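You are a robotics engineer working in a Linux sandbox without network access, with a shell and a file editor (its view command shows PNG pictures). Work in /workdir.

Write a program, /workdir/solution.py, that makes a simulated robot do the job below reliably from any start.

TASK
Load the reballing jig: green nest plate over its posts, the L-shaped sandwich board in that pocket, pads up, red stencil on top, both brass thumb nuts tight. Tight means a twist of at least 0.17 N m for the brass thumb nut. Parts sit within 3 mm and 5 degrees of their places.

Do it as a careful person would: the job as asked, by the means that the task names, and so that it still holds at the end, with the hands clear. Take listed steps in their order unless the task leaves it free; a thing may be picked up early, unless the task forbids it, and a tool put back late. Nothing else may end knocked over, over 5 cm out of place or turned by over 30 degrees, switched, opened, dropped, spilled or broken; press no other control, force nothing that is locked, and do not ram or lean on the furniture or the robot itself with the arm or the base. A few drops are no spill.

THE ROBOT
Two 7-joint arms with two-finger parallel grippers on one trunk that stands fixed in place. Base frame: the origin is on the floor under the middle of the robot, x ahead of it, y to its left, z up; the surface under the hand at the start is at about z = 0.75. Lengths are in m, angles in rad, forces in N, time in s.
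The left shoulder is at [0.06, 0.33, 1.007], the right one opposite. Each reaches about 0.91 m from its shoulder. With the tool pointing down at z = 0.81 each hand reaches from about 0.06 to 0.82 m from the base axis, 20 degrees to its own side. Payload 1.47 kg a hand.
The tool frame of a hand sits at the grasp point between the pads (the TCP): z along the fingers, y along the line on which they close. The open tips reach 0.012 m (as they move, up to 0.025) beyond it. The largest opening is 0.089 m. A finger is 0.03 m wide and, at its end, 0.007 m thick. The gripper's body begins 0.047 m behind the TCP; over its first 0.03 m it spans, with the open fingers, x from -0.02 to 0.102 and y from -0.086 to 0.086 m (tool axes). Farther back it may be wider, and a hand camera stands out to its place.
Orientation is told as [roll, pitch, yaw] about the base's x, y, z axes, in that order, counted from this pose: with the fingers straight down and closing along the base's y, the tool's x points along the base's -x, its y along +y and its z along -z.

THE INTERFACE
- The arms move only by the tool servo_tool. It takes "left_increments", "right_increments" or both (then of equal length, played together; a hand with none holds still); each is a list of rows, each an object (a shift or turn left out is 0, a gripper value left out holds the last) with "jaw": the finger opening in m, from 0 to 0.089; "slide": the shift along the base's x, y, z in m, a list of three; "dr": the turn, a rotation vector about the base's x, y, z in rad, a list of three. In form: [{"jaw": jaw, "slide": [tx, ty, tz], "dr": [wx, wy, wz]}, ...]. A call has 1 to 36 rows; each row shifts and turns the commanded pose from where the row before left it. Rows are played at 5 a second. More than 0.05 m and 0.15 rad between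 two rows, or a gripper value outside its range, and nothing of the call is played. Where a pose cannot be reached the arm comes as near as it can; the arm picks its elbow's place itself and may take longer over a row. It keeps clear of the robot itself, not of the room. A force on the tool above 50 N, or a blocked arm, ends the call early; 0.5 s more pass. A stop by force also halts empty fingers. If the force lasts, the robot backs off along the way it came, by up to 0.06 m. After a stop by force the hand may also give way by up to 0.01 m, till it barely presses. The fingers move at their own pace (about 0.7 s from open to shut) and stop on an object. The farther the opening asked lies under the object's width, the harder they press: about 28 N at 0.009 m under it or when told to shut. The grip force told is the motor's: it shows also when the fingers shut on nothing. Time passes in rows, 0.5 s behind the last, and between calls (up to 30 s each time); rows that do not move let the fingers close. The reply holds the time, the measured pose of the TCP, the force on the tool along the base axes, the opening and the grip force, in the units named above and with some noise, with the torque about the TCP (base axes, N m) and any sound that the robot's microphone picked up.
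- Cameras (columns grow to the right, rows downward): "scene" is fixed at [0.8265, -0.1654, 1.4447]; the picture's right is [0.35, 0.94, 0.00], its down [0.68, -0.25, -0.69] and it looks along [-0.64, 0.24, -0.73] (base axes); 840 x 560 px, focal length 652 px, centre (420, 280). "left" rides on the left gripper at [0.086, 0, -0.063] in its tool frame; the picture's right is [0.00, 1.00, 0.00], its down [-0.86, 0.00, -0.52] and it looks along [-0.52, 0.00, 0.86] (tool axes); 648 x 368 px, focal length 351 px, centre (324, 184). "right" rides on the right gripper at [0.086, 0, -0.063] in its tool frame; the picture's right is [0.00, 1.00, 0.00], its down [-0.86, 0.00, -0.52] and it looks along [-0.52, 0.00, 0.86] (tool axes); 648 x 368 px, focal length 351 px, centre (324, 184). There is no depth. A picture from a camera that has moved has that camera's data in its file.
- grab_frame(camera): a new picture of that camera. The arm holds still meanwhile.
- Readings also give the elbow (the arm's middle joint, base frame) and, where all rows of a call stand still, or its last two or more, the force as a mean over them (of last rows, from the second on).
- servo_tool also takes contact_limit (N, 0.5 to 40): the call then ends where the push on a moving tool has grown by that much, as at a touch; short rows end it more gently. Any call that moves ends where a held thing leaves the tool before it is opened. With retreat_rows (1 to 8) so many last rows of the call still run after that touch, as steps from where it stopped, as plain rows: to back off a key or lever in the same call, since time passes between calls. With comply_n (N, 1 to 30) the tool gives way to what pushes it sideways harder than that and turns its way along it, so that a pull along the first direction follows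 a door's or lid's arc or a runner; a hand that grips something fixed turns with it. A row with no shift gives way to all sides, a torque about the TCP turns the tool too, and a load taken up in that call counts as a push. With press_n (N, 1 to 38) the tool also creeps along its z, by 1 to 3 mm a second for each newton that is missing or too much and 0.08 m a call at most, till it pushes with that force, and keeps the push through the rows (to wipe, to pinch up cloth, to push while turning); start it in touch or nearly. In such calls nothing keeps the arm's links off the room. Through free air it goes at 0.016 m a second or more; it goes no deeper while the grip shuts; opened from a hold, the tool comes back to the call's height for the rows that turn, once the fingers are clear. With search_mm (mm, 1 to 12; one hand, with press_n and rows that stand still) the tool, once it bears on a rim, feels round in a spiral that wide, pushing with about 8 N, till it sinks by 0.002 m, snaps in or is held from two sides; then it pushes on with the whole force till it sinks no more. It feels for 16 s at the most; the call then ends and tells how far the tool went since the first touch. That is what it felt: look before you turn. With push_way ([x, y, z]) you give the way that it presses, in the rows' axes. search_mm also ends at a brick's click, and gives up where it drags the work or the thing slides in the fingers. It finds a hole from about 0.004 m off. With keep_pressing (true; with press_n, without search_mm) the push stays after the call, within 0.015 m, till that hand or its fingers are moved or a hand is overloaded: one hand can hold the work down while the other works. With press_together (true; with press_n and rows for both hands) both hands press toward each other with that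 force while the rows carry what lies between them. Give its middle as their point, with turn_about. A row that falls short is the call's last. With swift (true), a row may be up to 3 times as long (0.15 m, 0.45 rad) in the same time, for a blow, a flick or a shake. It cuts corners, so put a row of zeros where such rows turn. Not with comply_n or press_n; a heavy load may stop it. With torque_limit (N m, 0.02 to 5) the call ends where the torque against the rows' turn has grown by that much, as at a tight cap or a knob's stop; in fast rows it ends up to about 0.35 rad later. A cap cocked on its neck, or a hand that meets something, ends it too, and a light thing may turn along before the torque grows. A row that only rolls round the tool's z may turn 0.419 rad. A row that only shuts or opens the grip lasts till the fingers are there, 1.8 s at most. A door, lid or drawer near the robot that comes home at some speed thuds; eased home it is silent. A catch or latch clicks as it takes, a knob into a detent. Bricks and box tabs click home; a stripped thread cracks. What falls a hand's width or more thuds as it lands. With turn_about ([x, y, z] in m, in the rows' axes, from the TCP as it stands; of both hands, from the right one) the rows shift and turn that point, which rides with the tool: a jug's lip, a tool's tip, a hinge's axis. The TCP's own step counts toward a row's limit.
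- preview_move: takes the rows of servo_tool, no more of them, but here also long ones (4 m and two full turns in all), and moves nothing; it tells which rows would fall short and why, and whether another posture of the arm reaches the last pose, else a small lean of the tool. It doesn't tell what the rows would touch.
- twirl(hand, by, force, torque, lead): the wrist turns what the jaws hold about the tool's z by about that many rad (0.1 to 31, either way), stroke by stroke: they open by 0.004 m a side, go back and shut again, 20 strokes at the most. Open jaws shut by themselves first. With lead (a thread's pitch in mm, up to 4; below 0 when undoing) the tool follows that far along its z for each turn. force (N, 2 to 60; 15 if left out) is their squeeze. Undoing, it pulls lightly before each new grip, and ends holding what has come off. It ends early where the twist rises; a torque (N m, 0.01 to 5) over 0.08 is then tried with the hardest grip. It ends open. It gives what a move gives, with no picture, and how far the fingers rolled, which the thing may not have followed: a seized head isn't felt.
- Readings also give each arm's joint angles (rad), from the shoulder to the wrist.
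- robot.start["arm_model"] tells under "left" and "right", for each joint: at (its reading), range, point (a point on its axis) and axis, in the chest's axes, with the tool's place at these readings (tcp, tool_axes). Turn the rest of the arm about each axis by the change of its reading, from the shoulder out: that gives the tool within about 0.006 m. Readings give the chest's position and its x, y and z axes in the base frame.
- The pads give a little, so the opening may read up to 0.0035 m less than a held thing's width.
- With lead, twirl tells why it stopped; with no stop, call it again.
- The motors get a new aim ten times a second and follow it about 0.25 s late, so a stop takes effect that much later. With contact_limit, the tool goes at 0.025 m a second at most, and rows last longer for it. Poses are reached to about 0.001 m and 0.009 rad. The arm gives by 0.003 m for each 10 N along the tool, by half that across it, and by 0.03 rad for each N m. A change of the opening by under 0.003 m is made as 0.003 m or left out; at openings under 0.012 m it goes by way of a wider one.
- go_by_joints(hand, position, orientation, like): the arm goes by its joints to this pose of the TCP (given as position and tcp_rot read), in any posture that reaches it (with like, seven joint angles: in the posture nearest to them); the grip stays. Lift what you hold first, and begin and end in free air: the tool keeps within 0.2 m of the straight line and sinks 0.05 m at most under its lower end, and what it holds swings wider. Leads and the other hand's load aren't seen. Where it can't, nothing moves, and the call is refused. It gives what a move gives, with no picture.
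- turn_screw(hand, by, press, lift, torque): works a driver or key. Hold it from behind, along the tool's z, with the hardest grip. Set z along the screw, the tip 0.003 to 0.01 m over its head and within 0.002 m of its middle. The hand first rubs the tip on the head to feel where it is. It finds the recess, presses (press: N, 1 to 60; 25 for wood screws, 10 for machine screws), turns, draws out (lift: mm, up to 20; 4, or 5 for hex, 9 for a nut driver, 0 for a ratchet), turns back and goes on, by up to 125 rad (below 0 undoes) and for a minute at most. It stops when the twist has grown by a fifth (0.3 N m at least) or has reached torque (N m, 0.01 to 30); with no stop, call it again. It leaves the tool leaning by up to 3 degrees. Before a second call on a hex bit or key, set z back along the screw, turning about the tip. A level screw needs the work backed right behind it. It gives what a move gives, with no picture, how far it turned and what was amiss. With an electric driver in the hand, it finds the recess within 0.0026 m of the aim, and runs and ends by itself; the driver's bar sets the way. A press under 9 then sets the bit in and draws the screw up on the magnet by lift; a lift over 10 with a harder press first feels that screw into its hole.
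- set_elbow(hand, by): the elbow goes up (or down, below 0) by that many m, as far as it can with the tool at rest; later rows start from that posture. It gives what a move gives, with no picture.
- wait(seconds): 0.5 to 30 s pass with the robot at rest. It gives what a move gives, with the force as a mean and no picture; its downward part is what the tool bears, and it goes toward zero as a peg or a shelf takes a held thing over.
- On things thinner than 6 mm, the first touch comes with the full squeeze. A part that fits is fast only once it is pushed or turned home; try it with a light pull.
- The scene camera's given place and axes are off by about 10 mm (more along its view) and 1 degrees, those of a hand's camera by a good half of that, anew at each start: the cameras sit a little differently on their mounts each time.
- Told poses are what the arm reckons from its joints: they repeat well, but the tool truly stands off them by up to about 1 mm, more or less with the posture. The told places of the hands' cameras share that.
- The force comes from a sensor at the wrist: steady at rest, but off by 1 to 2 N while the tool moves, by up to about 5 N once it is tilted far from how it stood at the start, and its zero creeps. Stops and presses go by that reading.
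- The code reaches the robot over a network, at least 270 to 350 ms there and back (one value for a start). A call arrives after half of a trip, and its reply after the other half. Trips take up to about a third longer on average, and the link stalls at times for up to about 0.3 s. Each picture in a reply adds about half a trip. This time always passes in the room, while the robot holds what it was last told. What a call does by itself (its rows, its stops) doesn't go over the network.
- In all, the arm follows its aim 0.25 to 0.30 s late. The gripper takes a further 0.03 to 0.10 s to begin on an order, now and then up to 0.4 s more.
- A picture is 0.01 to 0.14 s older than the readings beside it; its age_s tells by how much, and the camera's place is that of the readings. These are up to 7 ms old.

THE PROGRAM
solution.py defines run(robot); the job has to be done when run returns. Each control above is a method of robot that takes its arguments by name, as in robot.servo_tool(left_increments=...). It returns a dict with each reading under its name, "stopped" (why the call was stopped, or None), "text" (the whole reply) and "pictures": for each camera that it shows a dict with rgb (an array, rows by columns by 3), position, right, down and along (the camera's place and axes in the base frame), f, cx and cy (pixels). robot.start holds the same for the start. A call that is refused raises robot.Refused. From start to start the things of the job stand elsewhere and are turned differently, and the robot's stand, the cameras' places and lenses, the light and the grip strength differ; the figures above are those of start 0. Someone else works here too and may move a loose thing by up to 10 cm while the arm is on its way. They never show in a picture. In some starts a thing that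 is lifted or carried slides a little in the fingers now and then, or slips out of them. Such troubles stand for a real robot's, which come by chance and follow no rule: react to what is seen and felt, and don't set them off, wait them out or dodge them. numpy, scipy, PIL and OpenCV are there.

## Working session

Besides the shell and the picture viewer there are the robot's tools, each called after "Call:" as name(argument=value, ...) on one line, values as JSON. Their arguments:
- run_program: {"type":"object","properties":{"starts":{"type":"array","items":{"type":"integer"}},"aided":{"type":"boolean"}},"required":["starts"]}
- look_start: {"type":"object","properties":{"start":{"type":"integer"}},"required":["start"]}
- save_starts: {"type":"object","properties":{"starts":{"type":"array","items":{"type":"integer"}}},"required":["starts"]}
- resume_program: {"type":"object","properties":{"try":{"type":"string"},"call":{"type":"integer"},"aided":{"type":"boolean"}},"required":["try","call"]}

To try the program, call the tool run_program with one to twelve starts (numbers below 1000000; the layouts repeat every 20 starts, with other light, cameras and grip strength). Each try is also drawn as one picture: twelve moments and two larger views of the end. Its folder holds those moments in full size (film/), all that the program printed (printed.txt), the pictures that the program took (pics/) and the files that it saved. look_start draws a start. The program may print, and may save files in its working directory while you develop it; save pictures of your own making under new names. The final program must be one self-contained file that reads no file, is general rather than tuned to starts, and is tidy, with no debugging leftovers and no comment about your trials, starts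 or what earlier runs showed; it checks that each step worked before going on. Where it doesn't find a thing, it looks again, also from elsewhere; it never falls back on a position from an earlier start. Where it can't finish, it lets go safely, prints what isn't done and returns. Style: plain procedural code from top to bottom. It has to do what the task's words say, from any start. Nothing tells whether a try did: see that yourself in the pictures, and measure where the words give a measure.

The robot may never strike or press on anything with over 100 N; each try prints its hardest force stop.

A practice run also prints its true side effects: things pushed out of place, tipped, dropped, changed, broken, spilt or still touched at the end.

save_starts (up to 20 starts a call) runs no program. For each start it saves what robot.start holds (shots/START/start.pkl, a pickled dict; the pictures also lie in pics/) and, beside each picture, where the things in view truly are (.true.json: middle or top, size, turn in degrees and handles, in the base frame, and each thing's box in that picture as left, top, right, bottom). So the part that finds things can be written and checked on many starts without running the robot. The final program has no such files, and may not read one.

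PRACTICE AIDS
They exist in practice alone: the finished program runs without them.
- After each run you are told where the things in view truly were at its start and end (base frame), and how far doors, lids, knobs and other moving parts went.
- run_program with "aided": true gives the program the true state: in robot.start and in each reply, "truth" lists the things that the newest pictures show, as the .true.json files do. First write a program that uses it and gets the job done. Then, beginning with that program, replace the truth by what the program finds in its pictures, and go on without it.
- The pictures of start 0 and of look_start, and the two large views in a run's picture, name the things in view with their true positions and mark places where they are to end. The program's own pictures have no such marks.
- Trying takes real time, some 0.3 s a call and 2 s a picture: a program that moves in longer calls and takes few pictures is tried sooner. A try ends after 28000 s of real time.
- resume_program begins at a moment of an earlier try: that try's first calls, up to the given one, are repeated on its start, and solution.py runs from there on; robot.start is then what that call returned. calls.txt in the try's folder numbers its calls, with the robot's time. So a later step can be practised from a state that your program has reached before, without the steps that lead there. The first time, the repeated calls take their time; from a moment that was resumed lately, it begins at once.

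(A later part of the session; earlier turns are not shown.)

```bash
cd /workdir; cat src/a_geom.py src/b_vision.py src/c_motion.py
```

```text
"""Load the reballing jig: nest plate, sandwich board, stencil, then two thumb nuts.

Things are found by colour and measured by fitting their known outlines to the
edges in the pictures. Poses are 4 x 4 matrices in the base frame. A thing's own
frame lies in the middle of its underside, with x toward its large hole, thick
post or wide end. A hand's frame lies at its TCP, with z up along the fingers, y
along their closing line and the camera on the -x side.
"""
import math

import cv2
import numpy as np
from scipy.ndimage import map_coordinates
from scipy.spatial.transform import Rotation

HANDS = ("left", "right")
TABLE = 0.75
SHOULDER = {"left": np.array([0.06, 0.33, 1.007]), "right": np.array([0.06, -0.33, 1.007])}
CAMERA_ON_HAND = np.array([-0.086, 0.0, 0.063])

# Length, width and height of each kind of thing, and other measures of the kit.
SIZE = {"jig": (0.106, 0.074, 0.018), "nest": (0.100, 0.056, 0.011),
        "board": (0.046, 0.030, 0.0046), "stencil": (0.100, 0.056, 0.008),
        "nut": (0.024, 0.024, 0.014)}
POST_X = 0.039
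POST_TOP = 0.047
# Where each thing belongs, in the jig's frame.
SEAT = {"jig": (0, 0, 0), "nest": (0, 0, 0.018), "board": (0, 0, 0.024), "stencil": (0, 0, 0.029),
        "nut 1": (POST_X, 0, 0.037), "nut 2": (-POST_X, 0, 0.037)}

state = {}


# ---------------------------------------------------------------- geometry

def frame(position=(0, 0, 0), turn=(0, 0, 0)):
    """The pose with this position and rotation vector."""
    pose = np.eye(4)
    pose[:3, :3] = Rotation.from_rotvec(turn).as_matrix()
    pose[:3, 3] = position
    return pose


def level(x, y, z, yaw):
    return frame((x, y, z), (0, 0, yaw))


def shifted(pose, shift):
    return frame(shift) @ pose


def apply(pose, points):
    return np.asarray(points) @ pose[:3, :3].T + pose[:3, 3]


def between(a, b):
    """Pose b as seen from pose a."""
    return np.linalg.inv(a) @ b


def turn_of(pose):
    return Rotation.from_matrix(pose[:3, :3]).as_rotvec()


def yaw_of(pose):
    return math.atan2(-pose[0, 1], pose[1, 1])


def tilt_of(pose):
    return math.acos(min(1.0, abs(pose[2, 2])))


def wrap(angle):
    return (angle + math.pi) % (2 * math.pi) - math.pi


def gap(a, b):
    """The level distance between two poses."""
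    return float(np.linalg.norm(a[:2, 3] - b[:2, 3]))


def kind_of(name):
    return name.split()[0]


# ---------------------------------------------------------------- outlines

def straight_edge(a, b, count, top, foot, margin=2.5):
    """Samples (x, y, outward normal, top z, foot z) in mm; the solid lies to the left of a -> b."""
    a, b = np.array(a, float), np.array(b, float)
    length = np.linalg.norm(b - a)
    way = (b - a) / length
    points = a + np.linspace(margin, length - margin, count)[:, None] * way
    return np.c_[points, np.tile([way[1], -way[0], top, foot], (count, 1))]


def round_edge(x, radius, count, top, foot, side):
    angle = np.arange(count) * 2 * math.pi / count
    normal = np.c_[np.cos(angle), np.sin(angle)]
    return np.c_[radius * normal + [x, 0], side * normal, np.tile([top, foot], (count, 1))]


def polygon_edges(corners, spacing, top, foot, margin):
    ends = zip(corners, corners[1:] + corners[:1])
    return [straight_edge(a, b, round(math.dist(a, b) / spacing), top, foot, margin) for a, b in ends]


def plate_edges(top, middle_top, middle_width):
    edges = [round_edge(39, 5.3, 24, top, top, -1), round_edge(-39, 3.3, 16, top, top, -1)]
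    for s in (1, -1):
        x, y, middle = s * 49.6, s * 27.65, s * middle_width / 2
        edges += [straight_edge((x, -y), (x, y), 24, top, 0.3),
                  straight_edge((x, y), (s * 29, y), 8, top, 0.3),
                  straight_edge((-s * 29, y), (-x, y), 8, top, 0.3),
                  straight_edge((s * 29, middle), (-s * 29, middle), 20, middle_top, 0.3, 5)]
    return edges


def make_outlines():
    edges = {
        "jig": polygon_edges([(-52.6, -36.6), (52.6, -36.6), (52.6, 36.6), (-52.6, 36.6)], 2.6, 17.5, 17.0, 4),
        "nest": plate_edges(10.9, 6.2, 54.3),
        "stencil": plate_edges(7.9, 7.9, 55.2) + polygon_edges([(-29, -21), (-29, 21), (29, 21), (29, -21)], 3.6, 7.9, math.nan, 6),
        "board": polygon_edges([(-23, -3), (-1, -3), (-1, -15), (23, -15), (23, 15), (-23, 15)], 1.5, 4.6, 2.0, 2.0),
        "nut": [round_edge(0, 3.7, 24, 14, 14, -1), round_edge(0, 11.75, 60, 13.8, 4.5, 1)],
    }
    return {kind: np.vstack(parts) * [1e-3, 1e-3, 1, 1, 1e-3, 1e-3] for kind, parts in edges.items()}


OUTLINE = make_outlines()
FACE_GRID = np.array([[(x, y, 4.6) for x in np.linspace(-22, 22, 111)] for y in np.linspace(-14, 14, 71)]) / 1000
ON_FACE = (FACE_GRID[..., 0] > 0) | (FACE_GRID[..., 1] > -0.002)
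WOOD = np.array([190, 160, 106], np.float32)
# Mixes of red, green and blue that are high on a thing and low on what lies round it.
MIX = {"jig": (-0.5, 0, 0.5), "nest": (-0.643, 1, -0.357), "stencil": (0.643, -1, 0.357),
       "board": (-0.26, -0.51, 0.47), "nut": (0, 0.66, -1), "bright": (0.13, 0.13, 0.13)}
# How far a fit may shift and turn a thing about its own axes.
LYING = np.array([0.05, 0.05, 1e-6, 1e-6, 1e-6, 0.5])
LEVEL = np.array([0.05, 0.05, 0.003, 1e-6, 1e-6, 0.5])
LOOSE = np.array([0.05, 0.05, 0.02, 0.2, 0.2, 0.5])


# ---------------------------------------------------------------- pictures

def make_view(camera, picture):
    """A picture with its colours scaled so that the bench always looks the same."""
    rgb = picture["rgb"].astype(np.float32)
    few = rgb[::3, ::3].reshape(-1, 3) + 1
    r, g, b = few.T
    wood = (r > 60) & (g > 0.62 * r) & (g < 0.99 * r) & (b > 0.35 * g) & (b < 0.82 * g)
    if wood.mean() > 0.05:
        rgb = rgb * (WOOD / np.median(few[wood], axis=0))
    axes = np.array([picture["right"], picture["down"], picture["along"]]).T
    told = frame(picture["position"], Rotation.from_matrix(axes).as_rotvec())
    return {"camera": camera, "rgb": rgb, "told": told, "f": picture["f"], "layers": {}, "covers": [],
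            "centre": np.array([picture["cx"], picture["cy"]]) - 0.5}


def camera_pose(view):
    return view["told"] @ state["camera error"][view["camera"]]


def colour_mask(view, kind):
    rgb = cv2.GaussianBlur(view["rgb"], (0, 0), 0.8)
    r, g, b = np.moveaxis(rgb / (rgb.mean(axis=2, keepdims=True) + 10), 2, 0)
    green = g - 0.643 * r - 0.357 * b
    mask = {"nest": green > 0.18,
            "stencil": green < -0.35,
            "board": (b - np.maximum(r, g) > 0.16) & (green < 0.18),
            "nut": (0.66 * g - b > 0.14) & (green > -0.35) & (green < 0.18) & (r > g - 0.1),
            "bench": (0.66 * g - b < 0.14) & (abs(green) < 0.15) & (b - r < -0.33),
            "jig": (b - r > -0.15) & (b - r < 0.35) & (abs(green) < 0.1) & (rgb.mean(axis=2) > 45)}[kind]
    return mask.astype(np.uint8)


def sample(view, pixels, name, mask=False, fill=1):
    """One mix of a view's colours, or a colour mask, at these pixels; dark spots up to fill wide are filled in."""
    key = name, mask, fill
    if key not in view["layers"]:
        layer = np.float32(colour_mask(view, name)) if mask else view["rgb"] @ np.float32(MIX[name])
        brush = cv2.getStructuringElement(cv2.MORPH_ELLIPSE, (fill, fill))
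        view["layers"][key] = cv2.morphologyEx(cv2.GaussianBlur(layer, (0, 0), 0.8), cv2.MORPH_CLOSE, brush)
    return map_coordinates(view["layers"][key], [pixels[..., 1], pixels[..., 0]], order=1, mode="nearest")


def project(view, points):
    """Pixels of points that are given in the camera's frame."""
    return points[:, :2] / np.maximum(points[:, 2:], 1e-3) * view["f"] + view["centre"]


def on_plane(view, pixels, height):
    """Where the rays through these pixels meet a level plane."""
    camera = camera_pose(view)
    rays = np.c_[(pixels - view["centre"]) / view["f"], np.ones(len(pixels))] @ camera[:3, :3].T
    return camera[:2, 3] + rays[:, :2] * ((height - camera[2, 3]) / np.minimum(rays[:, 2:], -1e-3))


def box_of(name, pose):
    length, width, height = SIZE[kind_of(name)]
    return pose, np.array([-length / 2, -width / 2, 0]), np.array([length / 2, width / 2, height])


def covered(eye, points, boxes):
    """Which points have one of the boxes (pose, low corner, high corner) before them."""
    hidden = np.zeros(len(points), bool)
    for pose, low, high in boxes:
        inverse = np.linalg.inv(pose)
        start = apply(inverse, eye)
        way = apply(inverse, points) - start + 1e-12
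        a, b = (low - start) / way, (high - start) / way
        enter, leave = np.minimum(a, b).max(axis=1), np.maximum(a, b).min(axis=1)
        hidden |= (enter < leave) & (enter > 0) & (enter < 0.99)
    return hidden


def find_edges(view, kind, pose, reach, covers=()):
    """Search across the projected outline, up to reach pixels, for the thing's edge."""
    outline = OUTLINE[kind]
    camera = camera_pose(view)
    to_camera = between(camera, pose)
    eye = between(pose, camera)[:3, 3]
    outward = np.c_[outline[:, 2:4], np.zeros(len(outline))]
    facing = ((eye[:2] - outline[:, :2]) * outline[:, 2:4]).sum(axis=1)
    wall_seen = facing > 0
    points = np.c_[outline[:, :2], np.where(wall_seen, np.nan_to_num(outline[:, 5]), outline[:, 4])]
    pixels = project(view, apply(to_camera, points))
    along = project(view, apply(to_camera, points + 1e-4 * np.cross([0, 0, 1], outward))) - pixels
    along /= np.linalg.norm(along, axis=1)[:, None] + 1e-12
    normal = np.c_[-along[:, 1], along[:, 0]]
    rows, columns = view["rgb"].shape[:2]
    seen = (pixels > 4).all(axis=1) & (pixels < [columns - 5, rows - 5]).all(axis=1)
    seen &= ~covered(camera[:3, 3], apply(pose, points), view["covers"] + list(covers))
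    if kind in ("nest", "stencil") and view["camera"] in HANDS:
        # Walls that are seen at a graze, and those of the window, are too dark to show their foot.
        seen &= ~(wall_seen & ((facing < 0.22 * eye[2]) | np.isnan(outline[:, 5])))

    steps = np.arange(-reach - 1, reach + 1.01, 0.5)
    grid = (pixels[:, None, None] + normal[:, None, None] * steps[None, None, :, None]
            + along[:, None, None] * np.array([-1.5, 0, 1.5])[None, :, None, None])
    pad_rows = int(0.005 * view["f"] / max(to_camera[2, 3], 0.08)) | 1 if kind == "board" else 1
    profile = sample(view, grid, kind, fill=pad_rows).mean(axis=1)
    if kind == "nut":
        bore = np.hypot(outline[:, 0], outline[:, 1]) < 0.006
        profile[bore] = sample(view, grid[bore], "bright").mean(axis=1)
    inside, outside = (sample(view, grid[:, 1, 2:-2] + way * normal[:, None], kind, True, pad_rows) for way in (-2, 2.5))
    drop, steps = profile[:, :-2] - profile[:, 2:], steps[1:-1]
    before, peak, after = drop[:, :-2], drop[:, 1:-1], drop[:, 2:]
    merit = np.where((peak >= before) & (peak >= after), peak, 0) * np.exp(-0.5 * (steps[1:-1] / reach) ** 2)
    merit *= (0.15 + inside) * (1.15 - outside)
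    best = np.arange(len(outline)), merit.argmax(axis=1)
    bend = np.minimum(before[best] - 2 * peak[best] + after[best], -1e-6)
    offset = steps[1:-1][best[1]] + 0.25 * (before[best] - after[best]) / bend
    found = seen & (merit[best] > 0) & (peak[best] > 2.0)
    offset = np.where(found, offset, 0)
    return {"points": points, "normal": normal, "pixels": pixels + normal * offset[:, None],
            "offset": offset, "seen": seen, "found": found}


def edge_errors(view, pose, edges):
    """Pixel errors of the found edges, and their change with the thing's and the camera's pose."""
    found = edges["found"]
    points, normal = edges["points"][found], edges["normal"][found]
    to_camera = between(camera_pose(view), pose)
    ahead = apply(to_camera, points)
    error = ((project(view, ahead) - edges["pixels"][found]) * normal).sum(axis=1)
    slope = np.c_[normal, -(normal * ahead[:, :2]).sum(axis=1) / ahead[:, 2]] * view["f"] / ahead[:, 2:]
    own = slope @ to_camera[:3, :3]
    return error, np.c_[own, np.cross(points, own)], -np.c_[slope, np.cross(ahead, slope)]


def fit(view, kind, guess, freedom=LYING, reaches=(10, 5, 3, 2.5), covers=()):
    """Fit a thing's outline to a view. Gives the pose and the share of its outline that agrees."""
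    freedom = freedom * [1, 1, 1, 1, 1, 1e-6 if kind == "nut" else 1]
    change, pose = np.zeros(6), guess
    for reach in reaches:
        edges = find_edges(view, kind, pose, reach, covers)
        for _ in range(4):
            error, slope, _ = edge_errors(view, pose, edges)
            weighted = slope.T / (1 + (error / max(0.5, reach / 5)) ** 2)
            change -= np.linalg.solve(weighted @ slope + np.diag(freedom ** -2.0),
                                      weighted @ error + change / freedom ** 2)
            pose = guess @ frame(change[:3], change[3:])
    edges = find_edges(view, kind, pose, 3, covers)
    agree = edges["found"] & (abs(edges["offset"]) < 1.3)
    return pose, agree.sum() / max(edges["seen"].sum(), 30)


def pad_pattern(view, pose):
    """The fine pattern on the board's top face as a view shows it, with light and shade taken out."""
    pixels = project(view, apply(between(camera_pose(view), pose), FACE_GRID.reshape(-1, 3)))
    face = np.log(sample(view, pixels, "bright").reshape(ON_FACE.shape) + 2)
    fine = face - cv2.GaussianBlur(face * ON_FACE, (0, 0), 5) / (cv2.GaussianBlur(ON_FACE * 1.0, (0, 0), 5) + 1e-9)
    fine = cv2.GaussianBlur(fine * ON_FACE, (0, 0), 0.7)[ON_FACE]
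    return fine / (np.linalg.norm(fine) + 1e-9)


def fit_pads(view, guess):
    """Fit the board's pose by its pattern of pads, as seen on the bench. Also gives how alike the patterns are."""
    ray = guess[:3, 3] - camera_pose(view)[:3, 3]
    starts = [shifted(guess, depth * ray) @ frame((x, y, 0)) for depth in (0, -0.03, 0.03, -0.06, 0.06)
              for x in np.arange(-0.003, 0.0031, 0.0005) for y in (-0.0007, 0, 0.0007)]
    starts.sort(key=lambda pose: -pad_pattern(view, pose) @ state["pads"])
    steps = np.diag([1e-4] * 3 + [5e-3] * 3)
    fits = []
    for pose in starts[:4]:
        for _ in range(10):
            slopes = [pad_pattern(view, pose @ frame(step[:3], step[3:])) - pad_pattern(view, pose @ frame(-step[:3], -step[3:]))
                      for step in steps]
            solved = np.linalg.lstsq(np.c_[np.transpose(slopes), state["pads"]], -pad_pattern(view, pose), rcond=None)[0]
            change = 2 * steps @ solved[:6]
            pose = pose @ frame(change[:3], change[3:])
        fits.append((pose, pad_pattern(view, pose) @ state["pads"]))
    return max(fits, key=lambda item: item[1])


def detect(view, kind, height, freedom=LEVEL):
    """Every thing of this kind that a view shows at about this height, as (share, pose), best first."""
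    length, width, top = SIZE[kind]
    camera = camera_pose(view)
    scale = view["f"] / (camera[2, 3] - height) * 0.8
    brush = np.ones((max(3, int(0.004 * scale) | 1),) * 2, np.uint8)
    mask = cv2.morphologyEx(colour_mask(view, kind), cv2.MORPH_OPEN if kind == "jig" else cv2.MORPH_CLOSE, brush)
    found = []
    for contour in cv2.findContours(mask, cv2.RETR_EXTERNAL, cv2.CHAIN_APPROX_NONE)[0]:
        if len(contour) < 20:
            continue
        ground = on_plane(view, contour[:, 0].astype(float), height + top * (1.0 if kind == "jig" else 0.6))
        centre, sides, angle = cv2.minAreaRect(ground.astype(np.float32))
        if not (0.7 * length < max(sides) < 1.15 * length + 0.015 and 0.6 * width < min(sides) < 1.15 * width + 0.015):
            continue
        yaw = math.radians(angle) + (math.pi / 2 if sides[1] > sides[0] else 0)
        turns = {"nut": [0], "jig": [0], "board": np.arange(12) * math.pi / 6}.get(kind, [0, math.pi])
        span = 0.008 * view["f"] / math.dist(camera[:3, 3], (*centre, height))
        reaches = (max(5, round(span)), max(4, round(span / 2)), 3, 2.5)
        fits = [fit(view, kind, level(*centre, height, yaw + turn), freedom, reaches) for turn in turns]
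        pose, share = max(fits, key=lambda item: item[1])
        if freedom is LEVEL:
            ray = pose[:3, 3] - camera[:3, 3]
            pose = shifted(pose, ray * (height - pose[2, 3]) / ray[2])
        found.append((share, pose))
    return sorted(found, key=lambda item: -item[0])



# ---------------------------------------------------------------- moving

CARRY_HEIGHT = 0.84
CRUISE_HEIGHT = 0.90
WIDE_OPEN = 0.089


def note(reply):
    state["reply"] = reply
    return reply


def reading(hand, name):
    return state["reply"][f"{hand}_{name}"]


def hand_pose(hand):
    """The hand's pose, in the frame that its own pictures are told in."""
    turn = Rotation.from_euler("xyz", reading(hand, "tcp_rot")).as_rotvec()
    return frame(reading(hand, "position") + state["offset"][hand], turn)


def tip_depth(opening):
    """How far the finger tips reach below the TCP."""
    return math.sqrt(0.055 ** 2 - (opening / 2 - 0.0095) ** 2) - 0.030


def bearing(hand, pose):
    x, y = pose[:2, 3] - SHOULDER[hand][:2]
    return math.atan2(y, x)


def wrist_roll(hand, pose):
    """The last joint's angle that a pose needs, counted like the yaw."""
    return wrap(yaw_of(pose) - bearing(hand, pose) - math.pi)


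def strain(hand, pose):
    """Near 0 for an easy pose of the arm; over 1 for one that it can't be trusted to reach."""
    x, y, z = apply(pose, [0, 0, 0.247]) - SHOULDER[hand]
    stretch = math.hypot(math.hypot(x, y) - 0.076, z)
    return max((stretch - 0.42) / 0.215, (0.48 - math.hypot(x, y)) / 0.25, abs(wrist_roll(hand, pose)) - 1.85, 0)


def play(hand, rows, **options):
    for first in range(0, len(rows), 36):
        reply = note(state["robot"].servo_tool(**{hand + "_increments": rows[first:first + 36]}, **options))
        if reply["stopped"]:
            break
    return reply


def move(hand, goal, opening=None, step=0.035, **options):
    """Go straight to a pose; the wrist turns the way round that keeps it within its range."""
    start = hand_pose(hand)
    roll = reading(hand, "joint angles")[6] * (1 if hand == "left" else -1)
    roll += wrap(wrist_roll(hand, start) - roll)
    swing = wrist_roll(hand, goal) - roll + bearing(hand, goal) - bearing(hand, start)
    leans = [turn_of(level(0, 0, 0, -yaw_of(pose)) @ pose) for pose in (start, goal)]
    way = goal[:3, 3] - start[:3, 3]
    count = max(1, math.ceil(np.linalg.norm(way) / step), math.ceil(math.hypot(swing, math.dist(*leans)) / 0.13))
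    turns = [level(0, 0, 0, yaw_of(start) + swing * part) @ frame(turn=leans[0] + (leans[1] - leans[0]) * part)
             for part in np.linspace(0, 1, count + 1)]
    rows = [{"slide": (way / count).tolist(), "dr": turn_of(b @ a.T).tolist()} for a, b in zip(turns, turns[1:])]
    if opening is not None:
        rows[0]["jaw"] = opening
    return play(hand, rows + [{"slide": [0, 0, 0]}], **options)


def align(hand, goal):
    """Go to a near pose and take out what the servo leaves over."""
    for _ in range(4):
        move(hand, goal, step=0.01)
        left_over = between(goal, hand_pose(hand))
        if np.linalg.norm(left_over[:2, 3]) < 0.0004 and np.linalg.norm(turn_of(left_over)) < 0.008:
            break


def rise(hand, by, step=0.02, **options):
    count = max(1, math.ceil(abs(by) / step))
    return play(hand, [{"slide": [0, 0, by / count]}] * count + [{"slide": [0, 0, 0]}], **options)


def lower(hand, height, force, step=0.002):
    """Go straight down to a height, or till something is touched. Gives the height reached."""
    rise(hand, height - hand_pose(hand)[2, 3], step, contact_limit=force)
    return hand_pose(hand)[2, 3]


def set_opening(hand, opening):
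    play(hand, [{"jaw": opening}])
    play(hand, [{"slide": [0, 0, 0]}])
    return reading(hand, "grip_width")


def at_height(pose, height):
    return shifted(pose, [0, 0, height - pose[2, 3]])


def park(hand):
    """Take a hand out of the way and out of the scene camera's view, with its arm in an easy posture."""
    if hand in state["parked"]:
        return
    side = 1 if hand == "left" else -1
    here = hand_pose(hand)
    if here[2, 3] < CRUISE_HEIGHT:
        rise(hand, CRUISE_HEIGHT - here[2, 3])
    place = [0.33, side * 0.42, 1.08]
    heading = bearing(hand, frame(place))
    move(hand, level(*place, heading + math.pi))
    try:
        note(state["robot"].go_by_joints(hand=hand, position=place, orientation=[0, 0, wrap(heading + math.pi)],
                                         like=[-side * heading, -0.3, 0, 2.3, 0, 1.1, 0]))
    except state["robot"].Refused:
        print(f"The {hand} arm keeps its posture.")
    state["parked"].add(hand)


def travel(hand, goal, opening=None, height=CRUISE_HEIGHT):
    """Go up, across and down to a pose, with the other hand out of the way."""
    park(HANDS[hand == "left"])
    state["parked"].discard(hand)
    here = hand_pose(hand)
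    if gap(here, goal) < 0.05:
        height = CARRY_HEIGHT
    if here[2, 3] < height - 0.005:
        if rise(hand, height - here[2, 3])["stopped"]:
            return False
    if goal[2, 3] < height - 0.005:
        if move(hand, at_height(goal, height), opening)["stopped"]:
            return False
    return not move(hand, goal, opening)["stopped"]
```

```bash
cd /workdir; cat src/d_look.py src/e_find.py
```

```text
# ---------------------------------------------------------------- looking

GRID_STEP = 0.004
BENCH_GRID = np.array([[(x, y, TABLE) for y in np.arange(-0.56, 0.56, GRID_STEP)] for x in np.arange(0.12, 0.92, GRID_STEP)])


def look(camera):
    """A new view. What a hand's fingers hide is marked in it, and the bare bench that it shows is remembered."""
    view = make_view(camera, state["robot"].grab_frame(camera=camera)["pictures"][camera])
    if camera in HANDS:
        state["offset"][camera] += view["told"][:3, 3] - apply(hand_pose(camera), CAMERA_ON_HAND)
        opening = reading(camera, "grip_width")
        for side in (1, -1):
            inner, outer = side * (opening / 2 + 0.001), side * (opening / 2 + 0.03)
            view["covers"].append((hand_pose(camera), np.array([-0.017, min(inner, outer), -tip_depth(opening) - 0.001]),
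                                   np.array([0.017, max(inner, outer), 0.05])))
        pixels = project(view, apply(np.linalg.inv(camera_pose(view)), BENCH_GRID.reshape(-1, 3)))
        inside = (pixels > 0).all(axis=1) & (pixels < view["rgb"].shape[1::-1]).all(axis=1)
        state["bare"] |= (inside & (sample(view, pixels, "bench", True) > 0.9)).reshape(BENCH_GRID.shape[:2])
    return view


def seat_of(name):
    return state["things"]["jig"] @ frame(SEAT[name])


def top_of_stack():
    """The largest thing that is seen from above on the jig."""
    return [name for name in ("jig", "nest", "stencil") if name in state["loaded"]][-1]


def stack_covers(jig):
    """Boxes round the posts and the nuts on them."""
    posts = [(jig, np.array([x - 0.005, -0.005, 0.018]), np.array([x + 0.005, 0.005, POST_TOP])) for x in (POST_X, -POST_X)]
    return posts + [box_of(name, jig @ frame(SEAT[name])) for name in state["loaded"] if kind_of(name) == "nut"]


def viewpoint(hand, target, height, yaw):
    """The easiest pose near this yaw from which a hand's camera has the target well in sight."""
    back = 0.3 * (height - CARRY_HEIGHT)
    poses = [level(*target[:2, 3], height, yaw + turn) @ frame((-back, 0, 0)) for turn in (0, 0.35, -0.35, 0.7, -0.7)]
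    for pull in np.arange(0, 0.3, 0.02):
        for pose in poses:
            toward = np.append(np.array([0.45, SHOULDER[hand][1] / 2]) - pose[:2, 3], 0)
            pose = shifted(pose, pull * toward / np.linalg.norm(toward))
            if strain(hand, pose) < 0.95:
                return pose
    return pose


def nearer_hand(pose):
    return min(HANDS, key=lambda hand: abs(math.dist(pose[:2, 3], SHOULDER[hand][:2]) - 0.45))


def calibrate(hand):
    """Find how the hand's camera sits on its mount, from views of one plate from all round."""
    plates = {name: state["things"][name] for name in ("nest", "stencil") if name not in state["loaded"]}
    plates = plates or {"stencil": seat_of("stencil")}
    name = min(plates, key=lambda name: math.dist(plates[name][:2, 3], SHOULDER[hand][:2]) + 10 * tilt_of(plates[name]))
    target, sightings = plates[name], []
    for roll, height, aside in ((2.4, 0.93, 0), (1.2, 0.85, 0), (0, 0.92, 0.06), (0, 0.92, -0.06), (-1.2, 0.93, 0), (-2.4, 0.85, 0)):
        yaw = bearing(hand, target) + math.pi + roll
        travel(hand, viewpoint(hand, level(*target[:3, 3], yaw) @ frame((0, aside, 0)), height, yaw), WIDE_OPEN)
        view = look(hand)
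        fits = [fit(view, name, pose, LOOSE) for _, pose in detect(view, name, target[2, 3])]
        pose, share = max(fits, key=lambda item: item[1], default=(None, 0))
        if share < 0.6:
            return False
        if not sightings:
            target = level(*pose[:2, 3], target[2, 3], yaw_of(pose))
        sightings.append((view, find_edges(view, name, pose, 2.5)))

    spread = np.array([0.02] * 3 + [0.03] * 3 + [1.0] * 3)
    change, guess = np.zeros(9), target
    for tolerance in (20, 10, 5, 2, 1, 0.5, 0.5, 0.5):
        terms = [edge_errors(view, target, edges) for view, edges in sightings]
        error = np.concatenate([term[0] for term in terms])
        slope = np.vstack([np.c_[by_camera, by_thing[:, [0, 1, 5]]] for _, by_thing, by_camera in terms])
        weighted = slope.T / (1 + (error / tolerance) ** 2)
        change -= np.linalg.solve(weighted @ slope + np.diag(spread ** -2.0), weighted @ error + change / spread ** 2)
        state["camera error"][hand] = frame(change[:3], change[3:6])
        target = guess @ level(change[6], change[7], 0, change[8])
    worst = max(np.median(abs(term[0])) for term in terms)
    print(f"The {hand} camera fits its views to {worst:.2f} px.")
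    if worst > 1.0:
        state["camera error"][hand] = np.eye(4)
        return False
    state["things"][name] = target
    return True


def thick_post_ahead(view, jig):
    """Above 0 where the post on the jig's +x side shows the edges of the thick shank."""
    camera = camera_pose(view)
    eye = between(jig, camera)[:3, 3]
    heights = np.linspace(0.021, 0.032, 12)
    vote = 0.0
    for side in (1, -1):
        foot = np.array([side * POST_X, 0, 0])
        across = np.cross(eye - foot, [0, 0, 1])
        across /= np.linalg.norm(across)
        offsets = np.arange(-0.007, 0.00701, 0.00025)
        points = foot + offsets[:, None, None] * across + heights[None, :, None] * np.array([0, 0, 1])
        pixels = project(view, apply(between(camera, jig), points.reshape(-1, 3)))
        profile = sample(view, pixels, "bright")
        steps = abs(np.gradient(np.log(profile.reshape(len(offsets), -1) + 5).mean(axis=1)))
        wide, narrow = (steps[abs(abs(offsets) - radius) < 0.0007].mean() for radius in (0.005, 0.003))
        vote += side * (wide - narrow) / (wide + narrow + 0.002)
    return vote


# ---------------------------------------------------------------- finding things

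def appearance(name):
    """The kind of outline by which a thing is seen from above, and where that lies in the thing's frame."""
    return (top_of_stack(), frame(SEAT[top_of_stack()])) if name == "jig" else (kind_of(name), np.eye(4))


def lies_flat(pose):
    return abs(pose[2, 3] - TABLE) < 0.003 and tilt_of(pose) < 0.05


def sightings(view, name, askew=False):
    """Where a view shows a loose thing like the named one, the likeliest first: flat on the bench, or askew and higher."""
    kind, offset = appearance(name)
    eye = camera_pose(view)[:3, 3]
    mounted = [(pose, low - 0.008, high + 0.008) for pose, low, high in
               (box_of(other, seat_of(other)) for other in state["loaded"] if kind_of(other) == kind == "nut")]
    kit = [pose for other, pose in state["things"].items() if other != name]
    if askew:
        seen = [item for height in (0.005, 0.018, 0.032) for item in detect(view, kind, TABLE + height, LOOSE)]
    else:
        seen = detect(view, kind, TABLE + offset[2, 3])
    found = []
    for share, pose in seen:
        share -= 2 * max(0, min((gap(pose, other) for other in kit), default=0) - 0.2)
        if view["camera"] == "scene":
            share -= 0.2 * sum(other == kind and gap(pose, place) < 0.03 for other, place in state["doubted"])
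        if share > 0.45 and pose[2, 3] > TABLE - 0.005 and not covered(eye, pose[None, :3, 3], mounted)[0]:
            found.append((share, pose @ np.linalg.inv(offset)))
    poses = [pose for _, pose in sorted(found, key=lambda item: -item[0])]
    for other, place in state["things"].items():
        if other != name and kind_of(other) == kind == "nut" and other not in state["loaded"]:
            if len(poses) > 1 and not askew:
                poses.pop(int(np.argmin([gap(pose, place) for pose in poses])))
            else:
                poses = [pose for pose in poses if gap(pose, place) > (0.03 if view["camera"] == "scene" else 0.012)]
    return poses


def record(name, pose):
    """Keep a new pose. The jig's outline doesn't tell its ends apart, so they stay as they were."""
    before = state["things"].get(name)
    if name == "jig" and before is not None and abs(wrap(yaw_of(pose) - yaw_of(before))) > math.pi / 2:
        pose = pose @ level(0, 0, 0, math.pi)
    state["things"][name] = pose


def take_stock(view, names):
    """Record the named things that a view shows. Gives the names that it doesn't."""
    missing = []
    for name in names:
        poses = sightings(view, name) or name != "jig" and view["camera"] in HANDS and sightings(view, name, askew=True)
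        if poses:
            record(name, poses[0])
        else:
            missing.append(name)
    return missing


def survey(names):
    """Find the named things from afar: by the scene camera, then by the hands' cameras from several places."""
    for hand in HANDS:
        park(hand)
    missing = take_stock(look("scene"), names)
    DEBUG("survey", names, missing, [_p(state["things"][name]) for name in names if name not in missing])
    middle = state["things"].get("jig", frame((0.5, 0, TABLE)))
    for x, y in ((0, 0), (-0.08, 0.15), (-0.08, -0.15), (0.08, 0.15), (0.08, -0.15), (-0.05, 0.3), (-0.05, -0.3)):
        for roll in (-1.6, 1.6):
            if not missing:
                return
            target = shifted(middle, (x, y, 0))
            hand = nearer_hand(target)
            travel(hand, viewpoint(hand, target, 0.95, bearing(hand, target) + math.pi + roll), WIDE_OPEN)
            missing = take_stock(look(hand), missing)
    if missing:
        raise RuntimeError("I can't find the " + " or the ".join(missing))


def prepare(hand):
    """Calibrate a hand's camera before its first use."""
    for _ in range(5):
        if hand in state["calibrated"]:
            return
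        if calibrate(hand):
            state["calibrated"].add(hand)
        else:
            survey([name for name in ("nest", "stencil") if name not in state["loaded"]] or ["jig"])
    raise RuntimeError(f"I can't calibrate the {hand} camera")


def measure(view, name, covers=()):
    """Update a thing from a hand's view. Gives how far it lies from where it was known, or None if it isn't seen."""
    kind, offset = appearance(name)
    before = state["things"][name]
    fits = []
    for guess in [before] + sorted(sightings(view, name), key=lambda pose: gap(pose, before))[:1]:
        hidden = list(covers) + (stack_covers(guess) if name == "jig" else [])
        flat = level(*guess[:2, 3], TABLE, yaw_of(guess))
        fits.append(fit(view, kind, flat @ offset, LYING, (12, 6, 3, 2.5), hidden))
    pose, share = max(fits, key=lambda item: item[1])
    if name == "board" and state["pads"] is not None:
        pose, share = fit_pads(view, pose if lies_flat(before) else before)
    if name != "jig" and share < (0.6 if name == "board" and state["pads"] is None else 0.8):
        for guess in [before] + sightings(view, name, askew=True)[:3]:
            tilted, agreed = fit(view, kind, guess, LOOSE, (6, 3, 2.5))
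            if name == "board" and state["pads"] is not None:
                tilted, agreed = fit_pads(view, tilted)
            if agreed > share + 0.1 and tilted[2, 3] > TABLE - 0.002:
                pose, share = tilted, agreed
    DEBUG("measure", kind, view, pose, share, between(before @ offset, pose))
    if share < 0.6:
        return None
    record(name, pose @ np.linalg.inv(offset))
    corner = np.array(SIZE[kind]) / 2 * (kind != "nut")
    return max(gap(pose, before), math.dist(apply(state["things"][name], corner), apply(before, corner)))


def locate(hand, name, yaw):
    """Look at a thing from above, and look for it anew till it is where it is expected."""
    prepare(hand)
    for attempt in range(8):
        expected = state["things"][name]
        height, turn = ((CRUISE_HEIGHT, 0), (0.86, 0.6))[attempt % 2]
        travel(hand, viewpoint(hand, expected, height, yaw + turn), WIDE_OPEN)
        moved = measure(look(hand), name)
        if moved is not None and moved < 0.04:
            return
        if moved is None and attempt % 2:
            state["doubted"].append((appearance(name)[0], expected))
            survey([name])
    raise RuntimeError(f"I can't make out the {name}")


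def inspect_jig():
    """Measure the jig. While it is bare, also tell its thick post from its thin one."""
    hand, vote = nearer_hand(state["things"]["jig"]), 0.0
    for turn in (0.3, 0.9, -0.5, -1.2):
        locate(hand, "jig", bearing(hand, state["things"]["jig"]) + math.pi + turn)
        if top_of_stack() != "jig":
            return
        travel(hand, viewpoint(hand, state["things"]["jig"], CARRY_HEIGHT, yaw_of(hand_pose(hand))))
        view = look(hand)
        if measure(view, "jig") is not None:
            vote += thick_post_ahead(view, state["things"]["jig"])
        if abs(vote) > 0.7:
            break
    DEBUG("vote", vote)
    if vote < 0:
        state["things"]["jig"] = state["things"]["jig"] @ level(0, 0, 0, math.pi)


def distance_to(name, pose, points):
    """The level distance from points to a thing in this pose; below 0 inside it."""
    local = abs(apply(np.linalg.inv(pose), points)[..., :2])
    if kind_of(name) == "nut":
        return np.linalg.norm(local, axis=-1) - SIZE["nut"][0] / 2
    outside = local - np.array(SIZE[kind_of(name)][:2]) / 2
    return np.linalg.norm(np.maximum(outside, 0), axis=-1) + np.minimum(outside.max(axis=-1), 0)


def on_bench():
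    """The things of the kit that aren't on the jig, and the jig."""
    return {name: pose for name, pose in state["things"].items() if name == "jig" or name not in state["loaded"]}


def footprint(name, yaw):
    """Points round the origin that a thing turned like this takes up, with the open fingers beside it."""
    length, width, _ = SIZE[kind_of(name)]
    halves = [(0.03, 0.03)] if kind_of(name) == "nut" else [(length / 2 + 0.006, width / 2 + 0.006), (0.024, width / 2 + 0.017)]
    return apply(level(0, 0, 0, yaw), [(x, y, 0) for a, b in halves for x in np.linspace(-a, a, 15) for y in np.linspace(-b, b, 15)])


def free_places(name, pose, others):
    """Poses on the bare bench, turned like this pose and nearest to it first, that keep clear of the others."""
    free = state["bare"].copy()
    for other, place in on_bench().items():
        free |= (distance_to(other, place, BENCH_GRID) < 0.012) & lies_flat(place)
    free = cv2.morphologyEx(np.uint8(free), cv2.MORPH_CLOSE, np.ones((2, 2), np.uint8))
    for other, place in others:
        free[distance_to(other, place, BENCH_GRID) < 0.003] = 0
    brush = np.zeros((51, 51), np.uint8)
    cv2.fillConvexPoly(brush, cv2.convexHull(np.int32(np.round(footprint(name, yaw_of(pose))[:, 1::-1] / GRID_STEP)) + 25), 1)
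    points = BENCH_GRID[cv2.erode(free, brush, borderValue=0) > 0]
    return (level(*point, yaw_of(pose)) for point in points[np.argsort(np.linalg.norm(points - pose[:3, 3], axis=1))])
```

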